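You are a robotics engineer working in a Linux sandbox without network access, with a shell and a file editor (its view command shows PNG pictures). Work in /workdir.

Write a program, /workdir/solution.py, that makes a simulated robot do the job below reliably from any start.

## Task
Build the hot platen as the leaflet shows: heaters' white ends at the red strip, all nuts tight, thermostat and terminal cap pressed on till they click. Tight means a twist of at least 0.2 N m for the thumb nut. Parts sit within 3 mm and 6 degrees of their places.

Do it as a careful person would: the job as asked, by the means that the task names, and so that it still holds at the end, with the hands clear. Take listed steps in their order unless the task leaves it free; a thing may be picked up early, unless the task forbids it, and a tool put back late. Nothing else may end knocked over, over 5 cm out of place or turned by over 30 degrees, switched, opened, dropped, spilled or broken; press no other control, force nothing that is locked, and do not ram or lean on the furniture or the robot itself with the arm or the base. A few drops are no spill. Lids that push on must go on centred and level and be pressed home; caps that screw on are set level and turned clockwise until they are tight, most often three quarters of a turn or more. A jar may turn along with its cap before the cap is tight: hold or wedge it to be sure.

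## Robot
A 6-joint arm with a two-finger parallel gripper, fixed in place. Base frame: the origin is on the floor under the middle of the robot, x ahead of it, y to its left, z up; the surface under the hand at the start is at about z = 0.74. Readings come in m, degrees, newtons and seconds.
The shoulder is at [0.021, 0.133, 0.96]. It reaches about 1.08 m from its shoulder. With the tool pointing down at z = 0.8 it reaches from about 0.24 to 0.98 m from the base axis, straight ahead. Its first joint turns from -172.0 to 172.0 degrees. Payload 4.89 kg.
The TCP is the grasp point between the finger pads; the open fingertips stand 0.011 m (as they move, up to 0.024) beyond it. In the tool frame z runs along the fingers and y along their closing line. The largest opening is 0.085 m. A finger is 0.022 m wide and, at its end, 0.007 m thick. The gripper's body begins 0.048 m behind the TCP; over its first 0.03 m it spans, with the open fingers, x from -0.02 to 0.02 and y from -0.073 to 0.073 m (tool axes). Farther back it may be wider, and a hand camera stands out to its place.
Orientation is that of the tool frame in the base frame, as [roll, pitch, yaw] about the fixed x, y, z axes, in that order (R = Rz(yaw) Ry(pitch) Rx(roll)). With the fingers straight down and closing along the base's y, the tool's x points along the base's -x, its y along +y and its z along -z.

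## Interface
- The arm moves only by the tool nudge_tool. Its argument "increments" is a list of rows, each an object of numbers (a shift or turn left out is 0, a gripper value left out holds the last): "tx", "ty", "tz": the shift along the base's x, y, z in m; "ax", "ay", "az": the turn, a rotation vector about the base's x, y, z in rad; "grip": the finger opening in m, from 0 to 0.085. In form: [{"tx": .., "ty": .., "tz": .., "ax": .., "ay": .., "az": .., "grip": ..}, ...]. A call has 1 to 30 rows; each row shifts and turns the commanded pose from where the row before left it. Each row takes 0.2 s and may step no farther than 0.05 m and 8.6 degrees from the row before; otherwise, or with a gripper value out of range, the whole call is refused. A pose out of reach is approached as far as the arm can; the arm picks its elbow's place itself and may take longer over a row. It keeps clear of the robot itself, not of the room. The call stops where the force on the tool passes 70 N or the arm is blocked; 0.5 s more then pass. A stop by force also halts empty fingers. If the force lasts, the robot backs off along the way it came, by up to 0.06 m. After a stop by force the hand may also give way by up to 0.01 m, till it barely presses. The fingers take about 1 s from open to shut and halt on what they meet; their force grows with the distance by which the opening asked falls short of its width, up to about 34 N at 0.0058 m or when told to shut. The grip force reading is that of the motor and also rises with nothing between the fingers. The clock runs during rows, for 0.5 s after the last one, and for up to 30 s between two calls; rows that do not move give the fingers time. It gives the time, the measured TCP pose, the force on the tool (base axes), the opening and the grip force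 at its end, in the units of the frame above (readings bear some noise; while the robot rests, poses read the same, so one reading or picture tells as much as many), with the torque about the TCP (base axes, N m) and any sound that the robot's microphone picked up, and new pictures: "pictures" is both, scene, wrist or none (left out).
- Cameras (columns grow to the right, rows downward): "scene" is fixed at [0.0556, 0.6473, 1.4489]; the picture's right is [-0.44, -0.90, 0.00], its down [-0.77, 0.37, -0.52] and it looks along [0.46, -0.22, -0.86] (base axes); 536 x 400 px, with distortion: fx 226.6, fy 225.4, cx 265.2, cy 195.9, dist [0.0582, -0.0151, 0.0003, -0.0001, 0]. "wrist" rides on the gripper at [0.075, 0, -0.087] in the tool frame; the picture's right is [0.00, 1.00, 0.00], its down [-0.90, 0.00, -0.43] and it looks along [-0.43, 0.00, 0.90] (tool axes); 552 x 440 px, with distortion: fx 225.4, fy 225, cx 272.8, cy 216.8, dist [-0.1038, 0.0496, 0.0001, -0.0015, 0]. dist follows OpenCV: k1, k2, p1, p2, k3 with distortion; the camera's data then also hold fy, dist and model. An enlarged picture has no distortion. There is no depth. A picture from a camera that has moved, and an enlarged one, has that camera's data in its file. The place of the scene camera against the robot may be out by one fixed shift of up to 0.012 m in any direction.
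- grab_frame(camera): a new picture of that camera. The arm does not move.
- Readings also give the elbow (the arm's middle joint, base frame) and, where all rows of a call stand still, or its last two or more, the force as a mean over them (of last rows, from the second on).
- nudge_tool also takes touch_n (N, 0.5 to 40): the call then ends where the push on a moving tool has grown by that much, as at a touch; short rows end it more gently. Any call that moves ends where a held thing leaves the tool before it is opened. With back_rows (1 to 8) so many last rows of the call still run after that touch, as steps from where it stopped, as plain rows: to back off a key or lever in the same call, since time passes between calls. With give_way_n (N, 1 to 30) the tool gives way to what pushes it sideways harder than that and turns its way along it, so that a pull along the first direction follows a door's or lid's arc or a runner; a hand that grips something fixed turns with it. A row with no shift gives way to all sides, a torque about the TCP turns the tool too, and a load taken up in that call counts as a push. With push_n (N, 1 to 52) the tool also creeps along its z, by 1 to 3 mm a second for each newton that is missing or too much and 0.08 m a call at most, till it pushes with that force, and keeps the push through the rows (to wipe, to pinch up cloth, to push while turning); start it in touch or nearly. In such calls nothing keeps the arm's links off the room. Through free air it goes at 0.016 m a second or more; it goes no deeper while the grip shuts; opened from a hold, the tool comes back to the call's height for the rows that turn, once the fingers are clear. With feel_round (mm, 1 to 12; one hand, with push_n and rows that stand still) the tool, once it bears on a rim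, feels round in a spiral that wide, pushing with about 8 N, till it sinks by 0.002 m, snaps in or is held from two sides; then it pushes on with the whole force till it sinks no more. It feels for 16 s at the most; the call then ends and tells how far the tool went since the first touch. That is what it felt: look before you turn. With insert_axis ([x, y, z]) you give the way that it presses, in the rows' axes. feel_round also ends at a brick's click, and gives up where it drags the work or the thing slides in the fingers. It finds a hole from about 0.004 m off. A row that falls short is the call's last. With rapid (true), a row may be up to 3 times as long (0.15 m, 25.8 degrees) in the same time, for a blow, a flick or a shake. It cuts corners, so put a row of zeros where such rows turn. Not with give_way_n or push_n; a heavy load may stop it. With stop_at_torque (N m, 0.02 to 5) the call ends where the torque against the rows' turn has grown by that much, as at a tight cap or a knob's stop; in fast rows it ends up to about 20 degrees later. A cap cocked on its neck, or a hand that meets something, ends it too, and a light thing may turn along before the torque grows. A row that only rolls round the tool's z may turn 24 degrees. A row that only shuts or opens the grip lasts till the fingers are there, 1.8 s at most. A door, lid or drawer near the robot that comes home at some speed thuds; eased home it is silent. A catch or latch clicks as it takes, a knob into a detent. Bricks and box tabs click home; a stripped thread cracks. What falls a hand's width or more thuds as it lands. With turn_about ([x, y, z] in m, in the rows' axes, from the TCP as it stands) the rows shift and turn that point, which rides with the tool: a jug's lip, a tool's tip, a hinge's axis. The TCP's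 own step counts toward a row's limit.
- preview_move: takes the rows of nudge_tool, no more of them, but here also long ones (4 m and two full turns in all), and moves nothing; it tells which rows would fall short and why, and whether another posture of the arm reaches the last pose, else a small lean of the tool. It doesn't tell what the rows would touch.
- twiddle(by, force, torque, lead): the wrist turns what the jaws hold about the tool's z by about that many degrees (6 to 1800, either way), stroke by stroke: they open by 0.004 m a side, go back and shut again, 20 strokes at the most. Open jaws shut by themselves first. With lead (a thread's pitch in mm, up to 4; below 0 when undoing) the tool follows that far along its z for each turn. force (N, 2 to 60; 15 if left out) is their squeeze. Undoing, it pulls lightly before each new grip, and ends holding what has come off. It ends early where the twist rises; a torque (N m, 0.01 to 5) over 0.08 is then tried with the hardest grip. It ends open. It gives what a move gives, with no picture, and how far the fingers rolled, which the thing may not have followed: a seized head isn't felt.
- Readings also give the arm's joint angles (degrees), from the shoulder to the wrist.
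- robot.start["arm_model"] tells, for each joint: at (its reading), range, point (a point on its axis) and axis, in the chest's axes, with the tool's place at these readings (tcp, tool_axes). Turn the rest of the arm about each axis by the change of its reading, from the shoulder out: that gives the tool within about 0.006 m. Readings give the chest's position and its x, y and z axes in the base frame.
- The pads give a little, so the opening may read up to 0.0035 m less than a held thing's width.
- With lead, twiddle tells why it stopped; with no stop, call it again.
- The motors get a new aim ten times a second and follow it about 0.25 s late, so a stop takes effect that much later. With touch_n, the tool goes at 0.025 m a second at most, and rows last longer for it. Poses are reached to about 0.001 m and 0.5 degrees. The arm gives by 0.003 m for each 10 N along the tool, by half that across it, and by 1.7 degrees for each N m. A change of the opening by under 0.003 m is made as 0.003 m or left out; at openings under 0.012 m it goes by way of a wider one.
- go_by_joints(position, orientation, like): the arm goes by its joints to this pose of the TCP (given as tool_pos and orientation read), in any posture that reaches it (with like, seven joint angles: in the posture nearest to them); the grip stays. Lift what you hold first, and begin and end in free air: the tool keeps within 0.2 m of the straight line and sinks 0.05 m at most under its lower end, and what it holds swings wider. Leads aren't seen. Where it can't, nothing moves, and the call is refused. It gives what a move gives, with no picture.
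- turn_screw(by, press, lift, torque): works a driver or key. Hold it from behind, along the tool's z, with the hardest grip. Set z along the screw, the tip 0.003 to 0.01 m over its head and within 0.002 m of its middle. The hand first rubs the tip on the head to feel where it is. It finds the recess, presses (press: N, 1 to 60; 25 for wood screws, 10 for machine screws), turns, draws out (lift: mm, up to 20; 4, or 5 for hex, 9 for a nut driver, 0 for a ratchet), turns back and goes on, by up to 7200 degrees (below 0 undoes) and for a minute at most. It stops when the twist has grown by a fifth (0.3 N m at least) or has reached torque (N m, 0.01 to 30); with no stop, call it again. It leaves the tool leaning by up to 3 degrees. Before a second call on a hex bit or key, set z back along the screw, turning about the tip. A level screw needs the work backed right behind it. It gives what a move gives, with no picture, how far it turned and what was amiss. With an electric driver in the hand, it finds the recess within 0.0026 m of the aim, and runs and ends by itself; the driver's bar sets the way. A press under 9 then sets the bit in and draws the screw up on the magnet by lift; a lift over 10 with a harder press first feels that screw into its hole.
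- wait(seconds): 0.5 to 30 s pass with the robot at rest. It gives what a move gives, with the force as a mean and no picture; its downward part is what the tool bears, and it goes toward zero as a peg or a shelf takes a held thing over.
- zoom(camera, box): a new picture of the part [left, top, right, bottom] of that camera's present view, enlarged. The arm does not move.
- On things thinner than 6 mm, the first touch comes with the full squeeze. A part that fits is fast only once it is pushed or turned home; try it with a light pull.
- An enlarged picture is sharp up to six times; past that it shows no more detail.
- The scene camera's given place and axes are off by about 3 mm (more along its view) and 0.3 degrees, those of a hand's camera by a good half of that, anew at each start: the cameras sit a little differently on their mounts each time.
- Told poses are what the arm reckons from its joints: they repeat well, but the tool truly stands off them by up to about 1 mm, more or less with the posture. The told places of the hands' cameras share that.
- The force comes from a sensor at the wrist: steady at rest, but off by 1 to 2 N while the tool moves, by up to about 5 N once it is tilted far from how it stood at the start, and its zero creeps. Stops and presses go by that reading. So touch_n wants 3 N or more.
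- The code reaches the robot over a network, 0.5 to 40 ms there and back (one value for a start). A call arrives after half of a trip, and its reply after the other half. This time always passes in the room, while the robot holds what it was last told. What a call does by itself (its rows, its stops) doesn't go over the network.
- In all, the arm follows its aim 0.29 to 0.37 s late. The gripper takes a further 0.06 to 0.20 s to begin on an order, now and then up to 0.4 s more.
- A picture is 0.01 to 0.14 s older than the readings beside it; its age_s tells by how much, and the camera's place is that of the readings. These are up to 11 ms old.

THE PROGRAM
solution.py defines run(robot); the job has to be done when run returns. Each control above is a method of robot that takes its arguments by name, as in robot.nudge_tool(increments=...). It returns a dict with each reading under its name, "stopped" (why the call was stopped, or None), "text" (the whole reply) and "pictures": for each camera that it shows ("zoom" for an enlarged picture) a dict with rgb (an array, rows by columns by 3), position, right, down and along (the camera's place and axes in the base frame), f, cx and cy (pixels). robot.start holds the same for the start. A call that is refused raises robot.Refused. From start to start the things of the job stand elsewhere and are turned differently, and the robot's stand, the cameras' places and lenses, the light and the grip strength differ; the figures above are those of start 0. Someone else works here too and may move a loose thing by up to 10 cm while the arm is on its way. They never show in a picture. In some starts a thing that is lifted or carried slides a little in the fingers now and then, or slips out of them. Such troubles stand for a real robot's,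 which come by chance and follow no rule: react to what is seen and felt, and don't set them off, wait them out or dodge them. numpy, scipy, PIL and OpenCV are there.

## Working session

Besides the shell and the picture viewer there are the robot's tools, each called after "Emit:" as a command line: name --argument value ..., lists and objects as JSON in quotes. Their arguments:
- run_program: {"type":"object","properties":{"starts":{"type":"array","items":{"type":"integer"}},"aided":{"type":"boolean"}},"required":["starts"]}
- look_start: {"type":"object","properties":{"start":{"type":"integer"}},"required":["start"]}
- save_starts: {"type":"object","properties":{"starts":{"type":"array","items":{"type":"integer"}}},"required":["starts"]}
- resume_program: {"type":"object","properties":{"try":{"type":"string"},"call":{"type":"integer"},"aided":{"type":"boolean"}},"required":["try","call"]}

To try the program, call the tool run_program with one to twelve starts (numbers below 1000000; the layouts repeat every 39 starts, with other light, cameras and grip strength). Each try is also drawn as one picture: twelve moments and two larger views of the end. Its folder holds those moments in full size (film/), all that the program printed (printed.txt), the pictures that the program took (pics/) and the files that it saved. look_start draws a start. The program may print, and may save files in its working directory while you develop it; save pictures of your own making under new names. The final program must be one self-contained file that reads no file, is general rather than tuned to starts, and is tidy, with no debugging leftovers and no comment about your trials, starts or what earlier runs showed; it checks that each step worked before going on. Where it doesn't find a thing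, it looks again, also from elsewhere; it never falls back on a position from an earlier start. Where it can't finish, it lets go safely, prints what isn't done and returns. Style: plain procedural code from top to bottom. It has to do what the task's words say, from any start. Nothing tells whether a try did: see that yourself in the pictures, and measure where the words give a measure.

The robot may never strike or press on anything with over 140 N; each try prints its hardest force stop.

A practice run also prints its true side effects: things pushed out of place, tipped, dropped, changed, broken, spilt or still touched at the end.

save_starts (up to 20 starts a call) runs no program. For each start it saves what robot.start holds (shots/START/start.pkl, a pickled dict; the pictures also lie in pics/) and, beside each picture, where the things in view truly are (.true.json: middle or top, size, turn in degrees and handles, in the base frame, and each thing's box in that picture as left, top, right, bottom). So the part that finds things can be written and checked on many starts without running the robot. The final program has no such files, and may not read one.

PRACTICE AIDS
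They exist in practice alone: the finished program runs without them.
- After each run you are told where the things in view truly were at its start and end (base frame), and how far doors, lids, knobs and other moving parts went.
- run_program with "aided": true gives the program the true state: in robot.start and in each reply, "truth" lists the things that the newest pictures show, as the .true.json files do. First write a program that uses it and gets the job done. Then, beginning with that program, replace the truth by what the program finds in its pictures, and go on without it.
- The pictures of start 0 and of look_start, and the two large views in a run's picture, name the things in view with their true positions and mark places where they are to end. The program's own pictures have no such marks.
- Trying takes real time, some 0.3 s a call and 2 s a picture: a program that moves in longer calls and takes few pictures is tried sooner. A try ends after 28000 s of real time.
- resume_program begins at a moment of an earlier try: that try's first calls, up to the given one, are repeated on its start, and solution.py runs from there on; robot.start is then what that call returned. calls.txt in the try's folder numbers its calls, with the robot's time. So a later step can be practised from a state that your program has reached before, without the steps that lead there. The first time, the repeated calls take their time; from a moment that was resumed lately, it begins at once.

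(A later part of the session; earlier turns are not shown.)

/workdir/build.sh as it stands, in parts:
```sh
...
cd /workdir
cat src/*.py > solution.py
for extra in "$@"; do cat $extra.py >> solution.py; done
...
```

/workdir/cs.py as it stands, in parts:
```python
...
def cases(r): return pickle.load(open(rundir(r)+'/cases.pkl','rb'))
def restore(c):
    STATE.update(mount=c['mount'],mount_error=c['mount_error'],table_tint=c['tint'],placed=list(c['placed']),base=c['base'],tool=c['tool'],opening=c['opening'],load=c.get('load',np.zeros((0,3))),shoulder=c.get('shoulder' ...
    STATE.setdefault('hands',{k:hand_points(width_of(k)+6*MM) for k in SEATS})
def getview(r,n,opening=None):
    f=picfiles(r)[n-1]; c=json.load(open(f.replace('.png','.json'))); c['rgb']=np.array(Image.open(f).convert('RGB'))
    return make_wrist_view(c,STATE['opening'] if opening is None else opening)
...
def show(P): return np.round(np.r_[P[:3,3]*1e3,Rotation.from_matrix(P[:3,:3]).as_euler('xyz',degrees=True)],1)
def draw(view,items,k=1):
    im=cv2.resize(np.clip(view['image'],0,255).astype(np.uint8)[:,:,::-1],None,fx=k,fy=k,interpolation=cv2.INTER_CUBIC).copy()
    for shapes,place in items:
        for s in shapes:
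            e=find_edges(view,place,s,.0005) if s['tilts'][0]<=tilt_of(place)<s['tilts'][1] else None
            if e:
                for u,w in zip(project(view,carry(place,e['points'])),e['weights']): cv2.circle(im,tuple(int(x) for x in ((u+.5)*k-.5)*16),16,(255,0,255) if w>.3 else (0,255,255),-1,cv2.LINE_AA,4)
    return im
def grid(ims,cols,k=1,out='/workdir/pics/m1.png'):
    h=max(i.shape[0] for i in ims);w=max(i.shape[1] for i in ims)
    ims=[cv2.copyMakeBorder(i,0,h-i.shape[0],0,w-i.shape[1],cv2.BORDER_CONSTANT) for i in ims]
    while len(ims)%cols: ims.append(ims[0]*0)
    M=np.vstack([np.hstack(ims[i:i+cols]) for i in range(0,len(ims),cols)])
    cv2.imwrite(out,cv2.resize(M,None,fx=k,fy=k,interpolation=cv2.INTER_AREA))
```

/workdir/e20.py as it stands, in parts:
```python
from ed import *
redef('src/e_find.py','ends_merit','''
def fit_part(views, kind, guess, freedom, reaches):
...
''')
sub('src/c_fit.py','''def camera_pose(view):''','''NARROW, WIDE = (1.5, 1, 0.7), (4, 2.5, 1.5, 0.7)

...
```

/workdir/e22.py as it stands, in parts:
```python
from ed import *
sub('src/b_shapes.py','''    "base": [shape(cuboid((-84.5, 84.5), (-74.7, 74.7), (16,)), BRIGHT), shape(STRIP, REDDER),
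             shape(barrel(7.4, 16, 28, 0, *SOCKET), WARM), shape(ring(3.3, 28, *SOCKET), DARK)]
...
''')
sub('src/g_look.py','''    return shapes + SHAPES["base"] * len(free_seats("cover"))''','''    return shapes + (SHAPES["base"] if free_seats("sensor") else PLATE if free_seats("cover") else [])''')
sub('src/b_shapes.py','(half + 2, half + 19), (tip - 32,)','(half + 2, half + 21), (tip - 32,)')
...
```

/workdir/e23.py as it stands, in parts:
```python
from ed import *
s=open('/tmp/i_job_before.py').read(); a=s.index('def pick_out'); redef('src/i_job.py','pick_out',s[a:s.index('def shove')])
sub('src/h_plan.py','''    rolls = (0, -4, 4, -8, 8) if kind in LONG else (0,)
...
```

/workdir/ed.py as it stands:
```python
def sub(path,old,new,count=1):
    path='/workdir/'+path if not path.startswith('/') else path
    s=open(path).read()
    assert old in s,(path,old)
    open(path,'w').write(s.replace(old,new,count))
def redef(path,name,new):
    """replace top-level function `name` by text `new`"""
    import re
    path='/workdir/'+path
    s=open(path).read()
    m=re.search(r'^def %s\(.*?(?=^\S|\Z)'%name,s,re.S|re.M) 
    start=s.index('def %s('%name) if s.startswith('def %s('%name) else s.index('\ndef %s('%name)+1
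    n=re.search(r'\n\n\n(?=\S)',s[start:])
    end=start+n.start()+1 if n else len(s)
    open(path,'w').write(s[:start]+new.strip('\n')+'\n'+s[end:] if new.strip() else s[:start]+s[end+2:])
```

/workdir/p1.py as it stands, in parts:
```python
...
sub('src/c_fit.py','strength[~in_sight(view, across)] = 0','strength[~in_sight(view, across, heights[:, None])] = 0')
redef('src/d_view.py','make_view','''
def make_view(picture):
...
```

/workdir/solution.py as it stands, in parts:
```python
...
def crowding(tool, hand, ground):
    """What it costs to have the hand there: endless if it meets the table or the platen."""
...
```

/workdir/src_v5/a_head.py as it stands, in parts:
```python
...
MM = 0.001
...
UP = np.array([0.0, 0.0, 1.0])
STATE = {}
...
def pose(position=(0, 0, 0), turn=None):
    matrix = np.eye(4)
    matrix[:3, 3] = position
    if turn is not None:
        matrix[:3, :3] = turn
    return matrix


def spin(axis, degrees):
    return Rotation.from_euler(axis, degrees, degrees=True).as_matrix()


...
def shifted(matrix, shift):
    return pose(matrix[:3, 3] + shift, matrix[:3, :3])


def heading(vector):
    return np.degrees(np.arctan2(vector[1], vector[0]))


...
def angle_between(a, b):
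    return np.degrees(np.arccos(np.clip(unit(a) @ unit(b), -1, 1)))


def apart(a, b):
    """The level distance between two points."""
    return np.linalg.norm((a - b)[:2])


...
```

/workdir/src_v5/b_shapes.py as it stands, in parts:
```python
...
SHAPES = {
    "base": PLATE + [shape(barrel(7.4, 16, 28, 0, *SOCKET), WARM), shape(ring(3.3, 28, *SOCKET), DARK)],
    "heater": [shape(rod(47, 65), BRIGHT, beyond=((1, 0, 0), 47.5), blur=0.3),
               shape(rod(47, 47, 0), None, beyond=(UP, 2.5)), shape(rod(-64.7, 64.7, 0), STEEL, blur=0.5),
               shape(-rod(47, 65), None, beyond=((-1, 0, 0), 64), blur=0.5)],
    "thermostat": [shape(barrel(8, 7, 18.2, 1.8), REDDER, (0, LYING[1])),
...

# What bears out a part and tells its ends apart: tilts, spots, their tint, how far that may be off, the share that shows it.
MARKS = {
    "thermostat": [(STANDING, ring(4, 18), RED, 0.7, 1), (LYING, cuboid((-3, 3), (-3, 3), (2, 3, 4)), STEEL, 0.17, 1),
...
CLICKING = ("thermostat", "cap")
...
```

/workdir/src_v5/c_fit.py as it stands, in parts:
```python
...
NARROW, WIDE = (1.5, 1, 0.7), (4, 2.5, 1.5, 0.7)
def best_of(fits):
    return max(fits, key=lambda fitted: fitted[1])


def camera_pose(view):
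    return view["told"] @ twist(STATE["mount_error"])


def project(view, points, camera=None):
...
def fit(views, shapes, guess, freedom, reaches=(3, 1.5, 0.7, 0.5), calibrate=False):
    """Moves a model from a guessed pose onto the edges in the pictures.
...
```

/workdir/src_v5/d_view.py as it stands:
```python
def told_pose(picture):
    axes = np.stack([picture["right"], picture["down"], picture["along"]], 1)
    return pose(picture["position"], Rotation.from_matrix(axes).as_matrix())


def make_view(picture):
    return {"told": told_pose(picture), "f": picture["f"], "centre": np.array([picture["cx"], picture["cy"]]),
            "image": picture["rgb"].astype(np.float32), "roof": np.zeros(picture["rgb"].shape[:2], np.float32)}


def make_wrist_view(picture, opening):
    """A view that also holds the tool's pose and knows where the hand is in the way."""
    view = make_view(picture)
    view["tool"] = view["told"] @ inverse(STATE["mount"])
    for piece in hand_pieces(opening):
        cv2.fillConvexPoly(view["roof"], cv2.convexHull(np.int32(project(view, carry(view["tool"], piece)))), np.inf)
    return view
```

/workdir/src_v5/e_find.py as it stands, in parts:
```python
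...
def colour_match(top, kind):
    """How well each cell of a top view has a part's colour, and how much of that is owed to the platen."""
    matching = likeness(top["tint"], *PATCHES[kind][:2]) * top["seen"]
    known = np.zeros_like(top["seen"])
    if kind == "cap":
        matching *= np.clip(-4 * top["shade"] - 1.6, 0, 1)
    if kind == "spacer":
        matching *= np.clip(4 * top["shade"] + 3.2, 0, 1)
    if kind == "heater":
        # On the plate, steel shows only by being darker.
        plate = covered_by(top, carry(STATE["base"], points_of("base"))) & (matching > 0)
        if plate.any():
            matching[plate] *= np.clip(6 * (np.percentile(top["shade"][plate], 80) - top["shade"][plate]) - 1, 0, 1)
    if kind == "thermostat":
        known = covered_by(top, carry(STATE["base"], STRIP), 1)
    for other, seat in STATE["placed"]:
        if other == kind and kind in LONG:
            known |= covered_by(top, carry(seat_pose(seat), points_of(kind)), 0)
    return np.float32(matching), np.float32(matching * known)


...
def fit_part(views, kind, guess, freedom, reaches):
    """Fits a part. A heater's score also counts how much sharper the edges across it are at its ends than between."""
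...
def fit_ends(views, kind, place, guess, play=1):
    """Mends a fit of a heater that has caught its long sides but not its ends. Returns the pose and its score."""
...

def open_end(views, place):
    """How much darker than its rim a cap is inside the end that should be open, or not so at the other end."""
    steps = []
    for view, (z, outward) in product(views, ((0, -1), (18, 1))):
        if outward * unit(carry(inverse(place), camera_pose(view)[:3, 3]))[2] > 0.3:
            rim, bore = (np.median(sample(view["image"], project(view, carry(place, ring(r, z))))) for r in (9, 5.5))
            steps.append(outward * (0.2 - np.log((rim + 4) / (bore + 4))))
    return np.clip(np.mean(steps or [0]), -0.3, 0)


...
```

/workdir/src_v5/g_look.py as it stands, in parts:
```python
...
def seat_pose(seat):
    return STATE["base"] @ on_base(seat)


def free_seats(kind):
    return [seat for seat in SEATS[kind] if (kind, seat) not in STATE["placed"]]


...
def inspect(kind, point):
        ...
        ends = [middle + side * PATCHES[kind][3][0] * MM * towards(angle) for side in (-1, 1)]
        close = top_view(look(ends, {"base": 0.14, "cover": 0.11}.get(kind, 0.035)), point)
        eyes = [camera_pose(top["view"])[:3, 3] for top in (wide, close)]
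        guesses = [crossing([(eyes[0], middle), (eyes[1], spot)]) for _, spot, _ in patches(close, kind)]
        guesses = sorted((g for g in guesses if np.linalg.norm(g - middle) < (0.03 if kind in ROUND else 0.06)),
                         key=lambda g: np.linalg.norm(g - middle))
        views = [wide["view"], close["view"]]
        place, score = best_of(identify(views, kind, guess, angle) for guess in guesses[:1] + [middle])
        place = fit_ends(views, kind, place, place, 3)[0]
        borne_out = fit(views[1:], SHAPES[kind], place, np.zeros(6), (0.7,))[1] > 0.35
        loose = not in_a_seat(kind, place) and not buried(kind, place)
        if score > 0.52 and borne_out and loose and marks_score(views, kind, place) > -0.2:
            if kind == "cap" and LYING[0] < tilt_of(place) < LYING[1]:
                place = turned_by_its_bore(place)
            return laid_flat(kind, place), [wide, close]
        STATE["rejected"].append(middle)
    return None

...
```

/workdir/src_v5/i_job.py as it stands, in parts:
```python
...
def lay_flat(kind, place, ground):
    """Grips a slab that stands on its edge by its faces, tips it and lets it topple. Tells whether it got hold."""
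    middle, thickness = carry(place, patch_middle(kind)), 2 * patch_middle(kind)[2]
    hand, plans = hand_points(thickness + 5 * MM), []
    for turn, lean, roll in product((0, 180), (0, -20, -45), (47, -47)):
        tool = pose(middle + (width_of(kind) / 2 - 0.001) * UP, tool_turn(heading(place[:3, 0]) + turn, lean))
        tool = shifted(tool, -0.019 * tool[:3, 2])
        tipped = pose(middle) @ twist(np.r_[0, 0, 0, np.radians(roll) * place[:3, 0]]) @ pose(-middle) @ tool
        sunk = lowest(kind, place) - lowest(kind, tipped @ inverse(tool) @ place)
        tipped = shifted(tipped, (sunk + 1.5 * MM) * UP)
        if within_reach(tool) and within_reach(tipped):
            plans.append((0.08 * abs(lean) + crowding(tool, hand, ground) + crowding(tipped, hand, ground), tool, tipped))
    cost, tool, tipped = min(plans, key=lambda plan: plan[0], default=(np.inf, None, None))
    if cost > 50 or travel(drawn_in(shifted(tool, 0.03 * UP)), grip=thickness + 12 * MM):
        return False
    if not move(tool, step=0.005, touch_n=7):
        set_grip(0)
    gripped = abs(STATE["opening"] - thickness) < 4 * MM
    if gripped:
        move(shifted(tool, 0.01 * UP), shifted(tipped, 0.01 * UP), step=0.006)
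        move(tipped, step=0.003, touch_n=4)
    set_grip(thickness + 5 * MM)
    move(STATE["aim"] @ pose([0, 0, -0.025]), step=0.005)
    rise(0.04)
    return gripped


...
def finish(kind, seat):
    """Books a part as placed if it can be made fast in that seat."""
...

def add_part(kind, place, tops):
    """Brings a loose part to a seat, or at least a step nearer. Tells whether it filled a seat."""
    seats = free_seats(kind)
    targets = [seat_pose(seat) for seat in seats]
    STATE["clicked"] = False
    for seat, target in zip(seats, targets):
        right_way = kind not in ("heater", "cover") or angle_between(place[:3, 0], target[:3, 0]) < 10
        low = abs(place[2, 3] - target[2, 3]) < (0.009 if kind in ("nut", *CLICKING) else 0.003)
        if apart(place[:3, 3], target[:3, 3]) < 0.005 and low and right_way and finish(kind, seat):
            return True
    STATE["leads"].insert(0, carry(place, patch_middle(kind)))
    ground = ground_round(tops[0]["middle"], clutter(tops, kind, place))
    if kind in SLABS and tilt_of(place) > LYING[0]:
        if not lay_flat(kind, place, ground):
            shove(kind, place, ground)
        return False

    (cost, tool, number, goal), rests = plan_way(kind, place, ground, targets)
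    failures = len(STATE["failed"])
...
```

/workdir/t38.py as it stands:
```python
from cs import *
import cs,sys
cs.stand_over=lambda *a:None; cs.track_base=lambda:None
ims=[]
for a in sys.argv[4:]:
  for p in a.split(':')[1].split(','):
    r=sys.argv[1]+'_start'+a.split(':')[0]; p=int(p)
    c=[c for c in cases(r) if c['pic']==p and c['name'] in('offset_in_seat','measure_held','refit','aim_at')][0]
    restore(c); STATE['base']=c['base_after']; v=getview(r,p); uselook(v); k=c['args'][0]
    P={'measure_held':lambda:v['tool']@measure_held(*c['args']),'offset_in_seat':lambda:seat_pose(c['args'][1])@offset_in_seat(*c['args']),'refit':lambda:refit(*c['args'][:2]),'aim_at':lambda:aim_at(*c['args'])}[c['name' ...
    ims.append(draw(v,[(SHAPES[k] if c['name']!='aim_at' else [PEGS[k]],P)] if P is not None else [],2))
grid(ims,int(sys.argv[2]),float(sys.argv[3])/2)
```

```bash
cd /workdir && cat > t46.py <<'E'
exec(open('cs.py').read())
r='045_start93'
ims=[]
for c in cases(r):
    if c['name']!='inspect' or c['result'] is None or c['pic'] not in (50,54,66,85): continue
    restore(c); V=[getview(r,c['pic']-1,.085),getview(r,c['pic'],.085)]
    P=c['result']; t=np.array(c['truth']['centre'])
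    print(c['pic'],show(P),t*1e3, 'score %.2f'%fit_part(V,'heater',P,np.zeros(6),(0.7,))[1], '%.2f'%fit(V,SHAPES['heater'],P,np.zeros(6),(0.7,))[1])
    for dz in (0,3,6,9,12):
        G=pose([*P[:2,3],P[2,3]+dz*MM],spin('z',heading(P[:3,0])))
        for reaches in (NARROW,WIDE):
            Q,s=fit_part(V,'heater',G,(3,1,3,0,3,1),reaches)
            print('  ',dz,reaches[0],show(Q),'%.2f'%s,'%.2f'%fit(V,SHAPES['heater'],Q,np.zeros(6),(0.7,))[1])
    if c['pic']==50:
        T=pose(t,spin('yz',[-1.5,44.2])); Q=fit(V,SHAPES['heater'],T,(1,1,1,0,1,1),NARROW)[0]
        ims+=[draw(v,[(SHAPES['heater'],X)],2)[300:700,100:1000] for X in (P,Q) for v in V]
grid(ims,2,1)
E
python t46.py
```

```text
50 [525.5 457.9 759.4   0.   -1.5  44.2] [524. 456. 768.] score 0.47 0.58
   0 1.5 [525.4 457.5 760.    0.   -1.7  44.1] 0.46 0.56
   0 4 [525.4 457.5 759.9   0.   -1.7  44.1] 0.49 0.57
   3 1.5 [525.3 457.5 762.   -0.    0.7  44. ] 0.40 0.47
   3 4 [524.5 456.6 764.2  -0.   -5.1  44.2] 0.66 0.62
   6 1.5 [524.  456.3 767.8   0.   -1.5  44. ] 0.91 0.76
   6 4 [523.9 456.3 767.8   0.   -1.4  44. ] 0.91 0.75
   9 1.5 [524.6 456.8 768.3   0.   -1.2  44.1] 0.66 0.62
   9 4 [523.9 456.3 768.    0.   -1.3  44. ] 0.88 0.74
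   12 1.5 [525.5 457.5 770.5   0.    0.9  44.2] 0.32 0.55
   12 4 [523.9 456.3 768.5   0.   -1.   43.9] 0.85 0.69
54 [525.  458.3 758.1   0.   -1.9  43.9] [524. 456. 768.] score 0.51 0.60
   0 1.5 [525.1 458.2 758.4   0.   -1.8  43.9] 0.50 0.58
   0 4 [525.1 458.3 758.4   0.   -2.   43.8] 0.50 0.59
   3 1.5 [525.1 458.3 760.5  -0.    0.3  43.8] 0.38 0.47
   3 4 [524.3 457.2 762.8  -0.   -5.6  44.1] 0.60 0.61
   6 1.5 [523.8 456.8 766.8  -0.   -1.9  44. ] 0.91 0.74
   6 4 [523.8 456.6 767.3  -0.   -1.6  43.9] 0.94 0.76
   9 1.5 [523.8 456.6 767.4  -0.   -1.5  43.9] 0.94 0.77
   9 4 [523.8 456.6 767.5  -0.   -1.5  43.9] 0.93 0.76
   12 1.5 [525.1 457.9 769.9   0.    1.   43.9] 0.36 0.57
   12 4 [523.7 456.6 767.8   0.   -1.3  43.9] 0.90 0.73
66 [525.2 457.8 759.9   0.   -1.9  43.9] [524. 456. 768.] score 0.59 0.63
   0 1.5 [525.  457.5 759.9   0.   -2.1  43.8] 0.56 0.62
   0 4 [525.2 457.7 760.    0.   -2.   43.9] 0.59 0.63
   3 1.5 [525.3 457.6 761.9  -0.    0.5  43.9] 0.41 0.46
   3 4 [524.9 457.1 760.8  -0.   -1.4  44. ] 0.55 0.59
   6 1.5 [523.8 456.4 767.8  -0.   -1.7  44. ] 0.88 0.73
   6 4 [523.8 456.4 767.9  -0.   -1.7  44. ] 0.89 0.73
   9 1.5 [524.  456.5 768.5  -0.   -1.7  43.9] 0.83 0.69
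   9 4 [523.8 456.4 768.2  -0.   -1.6  43.9] 0.88 0.72
   12 1.5 [525.4 457.6 771.6   0.    1.4  44. ] 0.31 0.56
   12 4 [523.8 456.3 768.6  -0.   -1.4  43.9] 0.85 0.70
85 [524.4 457.6 761.3   0.1  -8.1  43.4] [524. 456. 768.] score 0.65 0.64
   0 1.5 [525.  458.2 761.4   0.    3.6  44.4] 0.40 0.48
   0 4 [524.  456.4 767.6  -0.   -1.9  44. ] 0.90 0.74
   3 1.5 [524.  456.4 767.4  -0.   -2.1  44. ] 0.90 0.74
   3 4 [524.  456.3 767.9  -0.   -1.7  44. ] 0.89 0.75
   6 1.5 [523.4 457.1 767.3   0.   -2.4  43. ] 0.81 0.68
   6 4 [524.  456.3 768.2  -0.   -1.4  44. ] 0.89 0.76
   9 1.5 [523.3 456.9 768.4   0.   -1.3  43. ] 0.81 0.70
   9 4 [523.5 456.7 768.    0.   -1.8  43.3] 0.77 0.64
   12 1.5 [524.1 457.4 771.9  -0.    1.9  43.3] 0.40 0.50
   12 4 [523.4 456.9 768.4   0.   -1.3  43.1] 0.80 0.69
```

View /workdir/pics/m1.png

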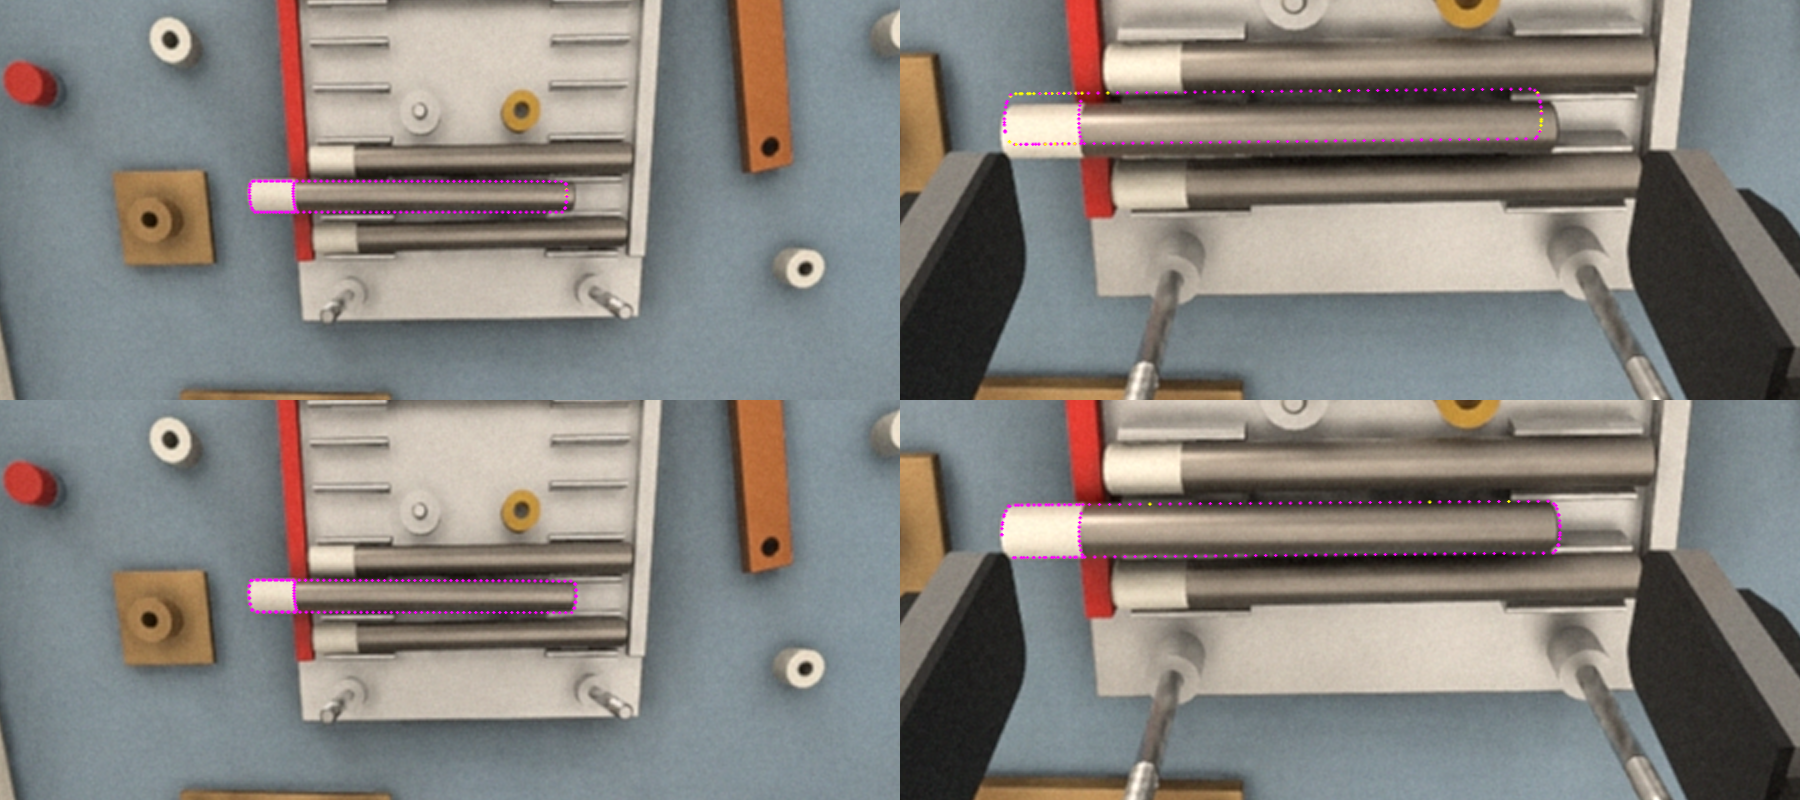

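```bash
cd /workdir && ls runs | sed 's/_start.*//' | uniq -c | tr '\n' ' '; (python bench.py "kind=='heater' and c['truth']" 045 042 > b1.txt 2>&1 &) ; sleep 5; python - <<'E'
from ed import sub
sub('src/e_find.py','''def open_end(views, place):''','''def fit_height(views, place):
    """Mends a fit of a heater that has caught a shadow or a neighbour in one view, and so is too low or too high."""
    return best_of(fit_part(views, "heater", shifted(place, height * MM * UP), (3, 1, 3, 0, 3, 1), WIDE)
                   for height in (0, -5, 5, 10))[0]


def open_end(views, place):''')
sub('src/g_look.py','''        place = fit_ends(views, kind, place, place, 3)[0]
''','''        if kind == "heater":
            place = fit_height(views, fit_ends(views, kind, place, place, 3)[0])
''')
E
python bench.py "kind=='heater' and c['truth']" 045 042 > b2.txt 2>&1; sleep 3; grep -o "^start[0-9]*\|he[0-9]*:[0-9./]* \(TURN[0-9]* \)\?ERR[0-9.]*\|heater p[0-9]* LOST\|he[0-9]*:[0-9./]* TURN[0-9]*" b1.txt | tr '\n' ' '; echo; echo;  grep -o "^start[0-9]*\|he[0-9]*:[0-9./]* \(TURN[0-9]* \)\?ERR[0-9.]*\|heater p[0-9]* LOST\|he[0-9]*:[0-9./]* TURN[0-9]*" b2.txt | tr '\n' ' '
```

```text
      1 002       1 003       1 004       1 005       1 006       3 007       1 010       1 011       1 012       1 013      12 014       2 015       1 016       3 017       8 018      12 019       8 020      12 021      11 022       1 023       1 024       1 025       1 026       1 027       1 028       1 029       1 030       1 031       1 032       1 033       1 034       1 035       1 036       1 037       1 038       1 039       1 040      12 041      12 042       1 043       1 044      12 045 start135 start136 start78 he22:1.03/1.04 ERR2.7 he43:0.85/0.88 ERR2.0 start79 start80 start81 start83 start84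 start85 start89 start90 start95 he152:1.04/0.89 ERR4.1 he467:1.05/1.05 TURN4 he580:1.08/0.85 TURN4 ERR4.8 start117 start118 start119 start120 start126 start127 start130 start82 start86 start92 start93 he50:0.79/0.65 TURN4 ERR7.4 he54:0.86/0.77 ERR9.7 he62:0.88/0.79 ERR10.2 he85:0.86/0.74 ERR7.1 start94 

start135 start136 start78 he22:1.03/1.04 ERR2.4 start79 start80 he52:1.06/0.94 TURN4 start81 start83 start84 start85 start89 start90 start95 he467:1.05/1.05 TURN4 start117 start118 start119 start120 start126 start127 he49:0.89/0.86 ERR2.1 start130 start82 start86 start92 start93 he85:0.86/0.74 TURN5 start94 
```

```bash
cd /workdir && cat > t47.py <<'E'
exec(open('cs.py').read())
ims=[];E0=[];E1=[]
for d in sorted(glob.glob('/workdir/runs/04[25]_*')):
    r=d.split('/')[-1]
    for c in cases(r):
        if c['name']!='inspect' or c['result'] is None or c['args'][0]!='heater' or not c['truth']: continue
        restore(c); V=[getview(r,c['pic']-1,.085),getview(r,c['pic'],.085)]
        P=c['result']; t=np.array(c['truth']['centre']); Q=fit_height(V,P)
        e0,e1=(P[:3,3]-t)*1e3,(Q[:3,3]-t)*1e3; E0.append(e0);E1.append(e1)
        if max(abs(e0).max(),abs(e1).max())>2 or angle_between(P[:3,0],Q[:3,0])>2:
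            print(r,c['pic'],e0,e1,'%.1f %.1f'%(show(P)[4],show(Q)[4]))
            if (r,c['pic']) in (('042_start80',52),('045_start127',49),('045_start82',43)):
                ims+=[draw(V[1],[(SHAPES['heater'],X)],1.5) for X in (P,Q)]
print(np.abs(E0).mean(0),np.abs(E1).mean(0),len(E0))
grid(ims,2,.8)
E
python t47.py
```

```text
042_start78 22 [ 1.07 -0.27 -2.68] [ 1.09 -0.38 -2.36] 3.2 3.4
042_start78 43 [ 0.36 -0.06 -2.04] [ 0.41 -0.11 -1.76] -1.4 -1.3
042_start80 52 [ 0.18 -0.9   2.66] [ 0.08 -1.18 -1.61] 3.9 0.3
042_start95 467 [ 0.33  0.59 -4.89] [-0.33  0.21 -0.29] -5.0 -0.6
045_start119 83 [1.64 0.27 1.45] [1.58 0.44 2.09] -0.7 -0.2
045_start127 49 [ 0.03 -0.26 -1.34] [ 0.09  0.02 -2.14] -0.1 -0.2
045_start82 43 [ 0.94  0.24 -3.45] [ 0.81  0.13 -2.73] -1.9 -1.4
045_start93 50 [ 1.51  1.87 -8.61] [-0.08  0.35 -0.24] -1.5 -1.5
045_start93 54 [ 0.99  2.28 -9.87] [-0.23  0.58 -0.57] -1.9 -1.6
045_start93 58 [ 1.3   2.31 -9.5 ] [-0.25  0.58 -0.83] -1.5 -1.6
045_start93 62 [  1.2    2.47 -10.17] [-0.05  0.22  0.15] -1.4 -1.5
045_start93 66 [ 1.23  1.79 -8.05] [-0.25  0.43 -0.19] -1.9 -1.9
045_start93 85 [ 0.38  1.58 -6.65] [-0.08  0.31 -0.26] -8.1 -2.2
[0.47 0.5  1.14] [0.43 0.43 0.72] 139
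```

View /workdir/pics/m1.png

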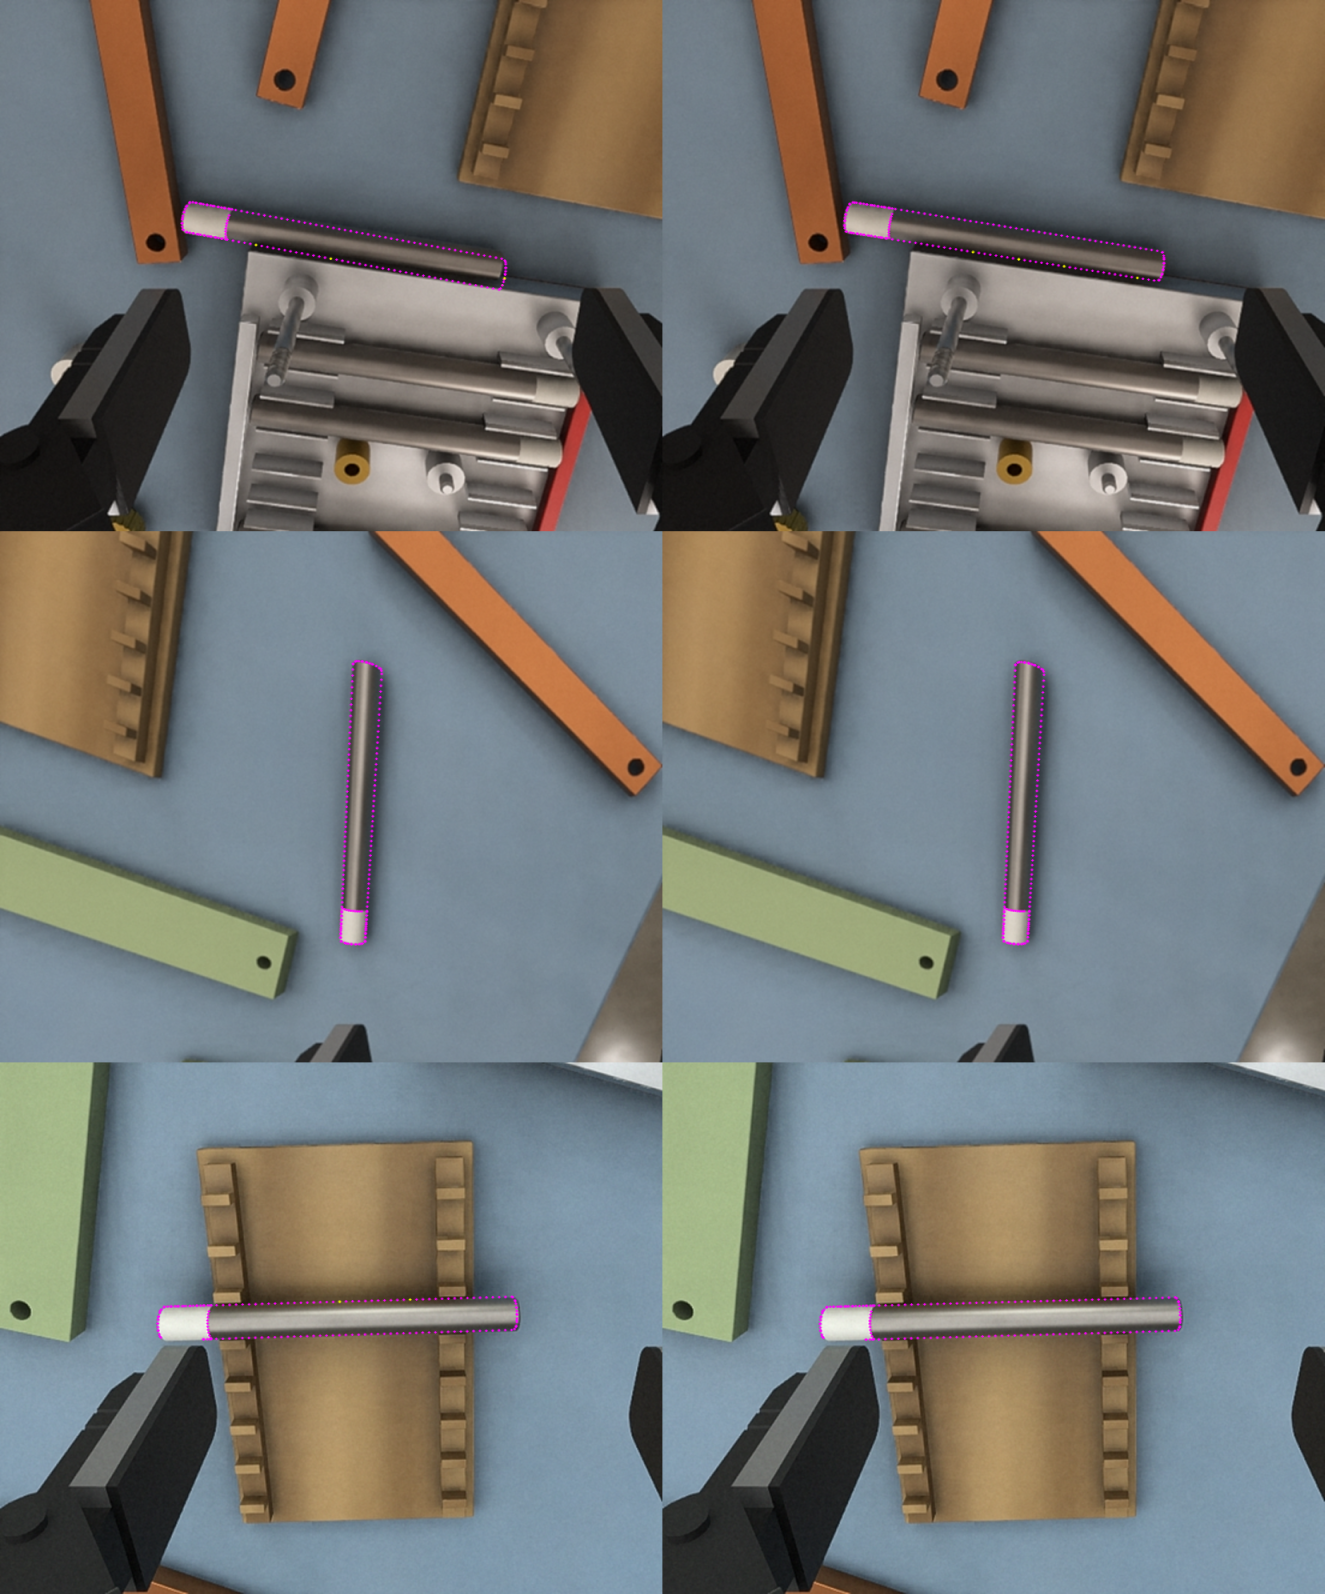

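```bash
cd /workdir && python - <<'E'
from ed import sub
sub('src/i_job.py','''def add_part(kind, place, tops):
    """Brings a loose part to a seat, or at least a step nearer. Tells whether it filled a seat."""
    seats = free_seats(kind)
    targets = [seat_pose(seat) for seat in seats]
    STATE["clicked"] = False
    for seat, target in zip(seats, targets):
        right_way = kind not in ("heater", "cover") or angle_between(place[:3, 0], target[:3, 0]) < 10
        low = abs(place[2, 3] - target[2, 3]) < (0.009 if kind in ("nut", *CLICKING) else 0.003)
        if apart(place[:3, 3], target[:3, 3]) < 0.005 and low and right_way and finish(kind, seat):
            return True
    STATE["leads"]''','''def lies_in(kind, place, seat):
    """Whether a part that has not been booked as placed is in this seat all the same, if not yet fast."""
    target = seat_pose(seat)
    right_way = kind not in ("heater", "cover") or angle_between(place[:3, 0], target[:3, 0]) < 10
    low = abs(place[2, 3] - target[2, 3]) < (0.009 if kind in ("nut", *CLICKING) else 0.003)
    return apart(place[:3, 3], target[:3, 3]) < 0.005 and low and right_way


def add_part(kind, place, tops):
    """Brings a loose part to a seat, or at least a step nearer. Tells whether it filled a seat."""
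    seats = free_seats(kind)
    STATE["clicked"] = False
    if any(lies_in(kind, place, seat) and finish(kind, seat) for seat in seats):
        return True
    if kind == "heater":
        # The far seats are filled first, so that no heater is carried over the others.
        seats = [max(seats, key=lambda seat: apart(seat_pose(seat)[:3, 3], place[:3, 3]))]
    targets = [seat_pose(seat) for seat in seats]
    STATE["leads"]''')
E
python t38.py 045 2 1.2 92:22,23 118:157 119:50; sed -n '/ p38 /,/ p83 /p' runs/045_start119/log.txt | grep -v "recover_base\|identify\|sightings\|vs truth\|> inspect\|inspect  ->\|track_base\|aim_at\|offset_in" | cut -c1-170 | head -70
```

```text
   157 c102 p38 > add_part heater [347.4 744.1 752.9 -0. 5.8 23.1] ({},{})
   157 c102 p38  plan_grasp  -> (11.5,[ 349.1 744.8 773.2 180. -5. -156.9],1,[ 543.7 474.9 783.6 -180.  0.8 -135.1]) 
   157 c102 p38  crowded 6
   167 c106 p39   refit d[ 0.3 -0.7 0.2 0. -0.1 0.1] best 0.75 of 9
   170 c107 p39     . nudge_tool {'touch_n': 7} [-214.2  290.    -5.9] F [0.1, -1.3, 0.9]  0.0197   stopped in row 8: the force on the tool changed by as much as was aske
   170 c107 p39      TOUCH at [-0.4 0.2 -3.9 0. -0. 0.3] lean 5
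   172 c110 p40  take  -> None 
   172 c110 p40 add_part  -> False 
   181 c116 p43 > add_part heater [352.5 734.7 747.7 0. 0.4 32.7] ({},{})
   181 c116 p43  plan_grasp  -> (70.9,[ 345.6 733.5 770.4 -172. 20. -147.3],0,[ 514.2 495.6 786. -180. 20.2 -135.2]) 
   185 c118 p44  resting_places  -> (([214.5 620.7 748.2 0. 0. 158.3],[214.5 620.7 748.2 0. 0. -21.7]),{}) 
   185 c118 p44  plan_grasp  -> (30.8,[ 380.9 756.2 770.4 -172. 20. -147.3],0,[181.7 633.8 771.2 180. 20.2 -21.7]) 
   185 c118 p44  crowded 11
   203 c125 p44  shove  -> None 
   203 c125 p44 add_part  -> False 
   212 c131 p47     drift [ 0.13 -0.08 -0.4 ] [-0.04 -0.09  0.01]
   212 c131 p47 > add_part heater [298.3 701.7 744.7 -0. -0.7 32.4] ({},{})
   212 c131 p47  plan_grasp  -> (29.2,[ 305.3 702.9 770.4 172. -20. -147.6],0,[ 523.9 505.4 789. -180. -20.5 -135.2]) 
   216 c133 p48  resting_places  -> (([188.3 691.7 748.2 0. 0. 161.2],[188.3 691.7 748.2 0. 0. -18.8]),{}) 
   216 c133 p48  plan_grasp  -> (10.7,[249.4 670.6 766.1 180. 0. 32.4],1,[133.6 710.3 770.2 180. 0.7 -18.8]) 
   223 c137 p49   refit d[ 0.1 -1. 0.1 0. -0. 0.2] best 0.80 of 9
   228 c140 p49  take  -> [ 57.5 -0. 21.5 180. 0.8 0. ] 
   228 c141 p50  measure_held [ 57. -0.1 18.4 -180.  1.8 0.2] d[-0.5 0.1 3.1 0. -1. -0.2] best 0.92 of 9
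   241 c147 p50  set_down  -> None 
   241 c147 p50 add_part  -> None 
   248 c151 p52     drift [ 0.48 -0.35 -0.22] [ 0.03 -0.03 -0.  ]
   251 c153 p53 > add_part heater [189.1 691.4 746.1 0. -0.1 -18.8] ({},{})
   251 c153 p53  plan_grasp  -> (5.62,[189.1 691.4 766.5 180. 0. 161.2],0,[ 519.4 500.6 783.6 -180. -0.1 -135.3]) 
   262 c157 p54   refit d[ 0.1 -0. 0.1 0. -0.1 0. ] best 0.76 of 9
   267 c160 p54  take  -> [ 1. -0. 20.5 180. -0. 180. ] 
   274 c164 p55   measure_held [ 1.3 -0.1 20.4 -180.  0.1 -179.8] d[-0.3 -0.1 0.2 0. -0.1 -0.2] best 0.89 of 9
   282 c170 p56  line_up  -> ([ 1.3 -0.1 20.4 -180.  0.1 -179.8],[ 519.5 501.2 783.6 -180. -0.1 -135. ]) 
   282 c170 p56  start [ 0.3 -0.1 13.6 -179.7 -0.6 -134.9]
   285 c172 p56  lower  -> True 
   289 c177 p58  finish  -> True 
   289 c177 p58 add_part  -> True 
   312 c193 p69 > add_part heater [ 479.4 565.3 747.6 0.1 0.8 -135.3] ({},{})
   312 c193 p69  plan_grasp  -> (inf,None,None,None) 
   317 c195 p70  resting_places  -> (([629.4 657.3 748.2 0. 0. 143.4],[629.4 657.3 748.2 0. 0. -36.6]),{}) 
   317 c195 p70  plan_grasp  -> (45.5,[ 519.8 616.5 774.5 -158. -20. -135.3],0,[ 681. 619. 775.4 -180. -19.4 143.4]) 
   317 c195 p70  crowded 6
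   326 c199 p71   refit d[-0. 0.2 -0. -0. 0.1 -0.1] best 0.58 of 9
   332 c203 p71  take  -> None 
   332 c203 p71 add_part  -> False 
   343 c209 p74 > add_part heater [ 476.2 569.6 747.7 0.  0.4 -142.6] ({},{})
   343 c209 p74  plan_grasp  -> (inf,None,None,None) 
   346 c211 p75  resting_places  -> (([334.2 449.6 748.2 0. 0. 143.8],[334.2 449.6 748.2 0. 0. -36.2]),{}) 
   346 c211 p75  plan_grasp  -> (inf,None,None,None) 
   365 c218 p75  shove  -> None 
   365 c218 p75 add_part  -> False 
   373 c224 p78 > add_part heater [ 527.3 610.3 746.5 0. -0.2 -141.6] ({},{})
   373 c224 p78  plan_grasp  -> (inf,None,None,None) 
   377 c226 p79  resting_places  -> (([629.3 656.3 748.2 0. 0. 142.6],[629.3 656.3 748.2 0. 0. -37.4]),{}) 
   377 c226 p79  plan_grasp  -> (3.56,[ 539.8 620.2 766.8 -180.  0. -141.6],0,[ 642. 646.6 768.6 -180.  0.2 142.6]) 
   385 c230 p80   refit d[ 0.3 0.4 0.2 -0. 0.2 -0.1] best 0.80 of 9
   390 c233 p80     . nudge_tool {} [ 20.2 118.1  13.1] F [0.0, -0.2, -0.9] [-0.59, -0.34, -0.63] 0.0   stopped in row 4: the held thing left the tool; the commanded pose
   390 c233 p80  take  -> [ 16.2 0. 20.2 180. -0.1 0. ] 
   393 c235 p80 add_part  -> None 
```

View /workdir/pics/m1.png

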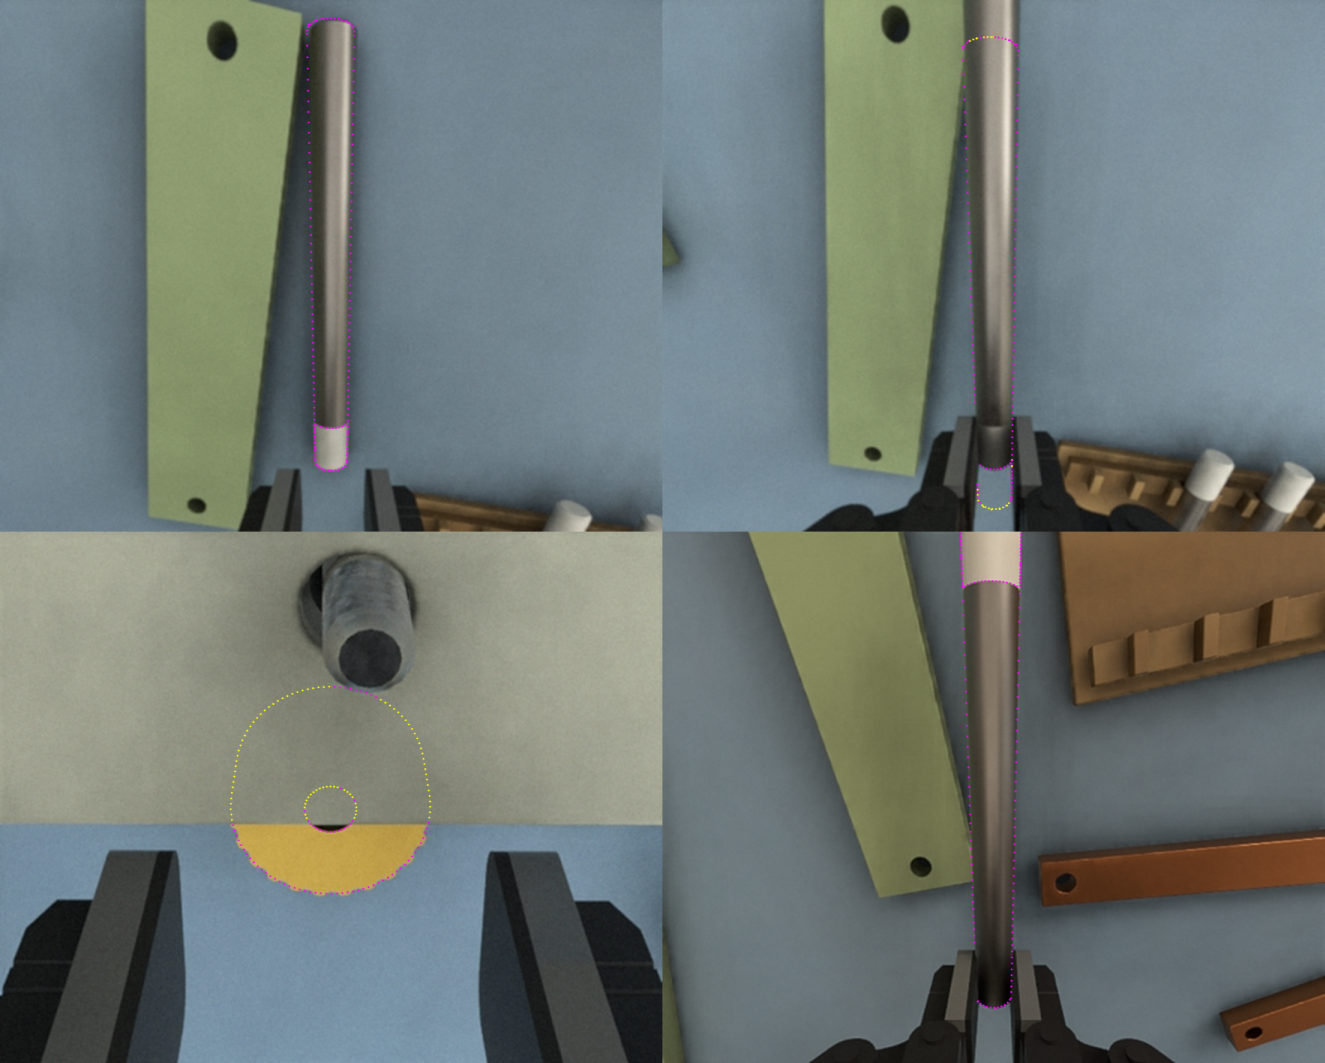

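```bash
cd /workdir && python - <<'E'
from ed import sub
sub('src/b_shapes.py','''# What bears out a part and tells its ends apart: tilts, spots, their tint, how far that may be off, the share that shows it.
''','''# What bears out a part and tells its ends apart: at which tilts, spots on it, their tint, how far that may be off,
# and the share of the spots that show it.
''')
sub('src/i_job.py','''            plans.append((0.08 * abs(lean) + crowding(tool, hand, ground) + crowding(tipped, hand, ground), tool, tipped))
''','''            cost = 0.08 * abs(lean) + crowding(tool, hand, ground) + crowding(tipped, hand, ground)
            plans.append((cost, tool, tipped))
''')
s=open('src/d_view.py').read()
c=open('src/c_fit.py').read()
open('src/c_fit.py','w').write(c.replace('def camera_pose(view):',s.strip('\n')+'\n\n\ndef camera_pose(view):'))
import os,glob
os.remove('src/d_view.py')
fs=sorted(glob.glob('src/*.py'))
for f in fs:
    t=open(f).read().strip('\n')
    open(f,'w').write(t+('\n' if f==fs[-1] else '\n\n\n'))
E
./build.sh; python -m pyflakes solution.py; python -m pycodestyle --max-line-length=120 solution.py | head; awk 'length>120{print FILENAME": "FNR}' solution.py; python - <<'E'
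import ast,re
s=open('/workdir/solution.py').read(); t=ast.parse(s)
names=[n.name for n in t.body if isinstance(n,ast.FunctionDef)]+[x.id for n in t.body if isinstance(n,ast.Assign) for tg in n.targets for x in ast.walk(tg) if isinstance(x,ast.Name)]
uses={}
for x in ast.walk(t):
    if isinstance(x,ast.Name) and isinstance(x.ctx,ast.Load): uses[x.id]=uses.get(x.id,0)+1
print('unused',[n for n in names if not uses.get(n)])
for f in t.body:
    if isinstance(f,ast.FunctionDef):
        st={x.id for x in ast.walk(f) if isinstance(x,ast.Name) and isinstance(x.ctx,ast.Store)}|{a.arg for a in f.args.args}
        ld={x.id for x in ast.walk(f) if isinstance(x,ast.Name) and isinstance(x.ctx,ast.Load)}
        if st-ld-{'_'}: print(f.name,'unused locals',st-ld-{'_'})
        if st&set(names): print(f.name,'shadows',st&set(names))
print(sorted(set(re.findall(r'STATE\["(\w+)"\]',s))))
print('no docstring:',[f.name for f in t.body if isinstance(f,ast.FunctionDef) and not ast.get_docstring(f) and f.end_lineno-f.lineno>3])
E
```

```text
1785 solution.py
unused ['lean_of']
outline shadows {'run'}
find_edges shadows {'shape'}
fit shadows {'shape', 'calibrate'}
add_part unused locals {'cost'}
['aim', 'base', 'bearings', 'clicked', 'failed', 'hands', 'leads', 'lens', 'lift', 'load', 'mount', 'mount_error', 'opening', 'placed', 'rejected', 'robot', 'shoulder', 'survey', 'table_tint', 'tool']
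no docstring: ['pose', 'find_base', 'press_on_top', 'run']
python3.13: No module named pyflakes
python3.13: No module named pycodestyle
```

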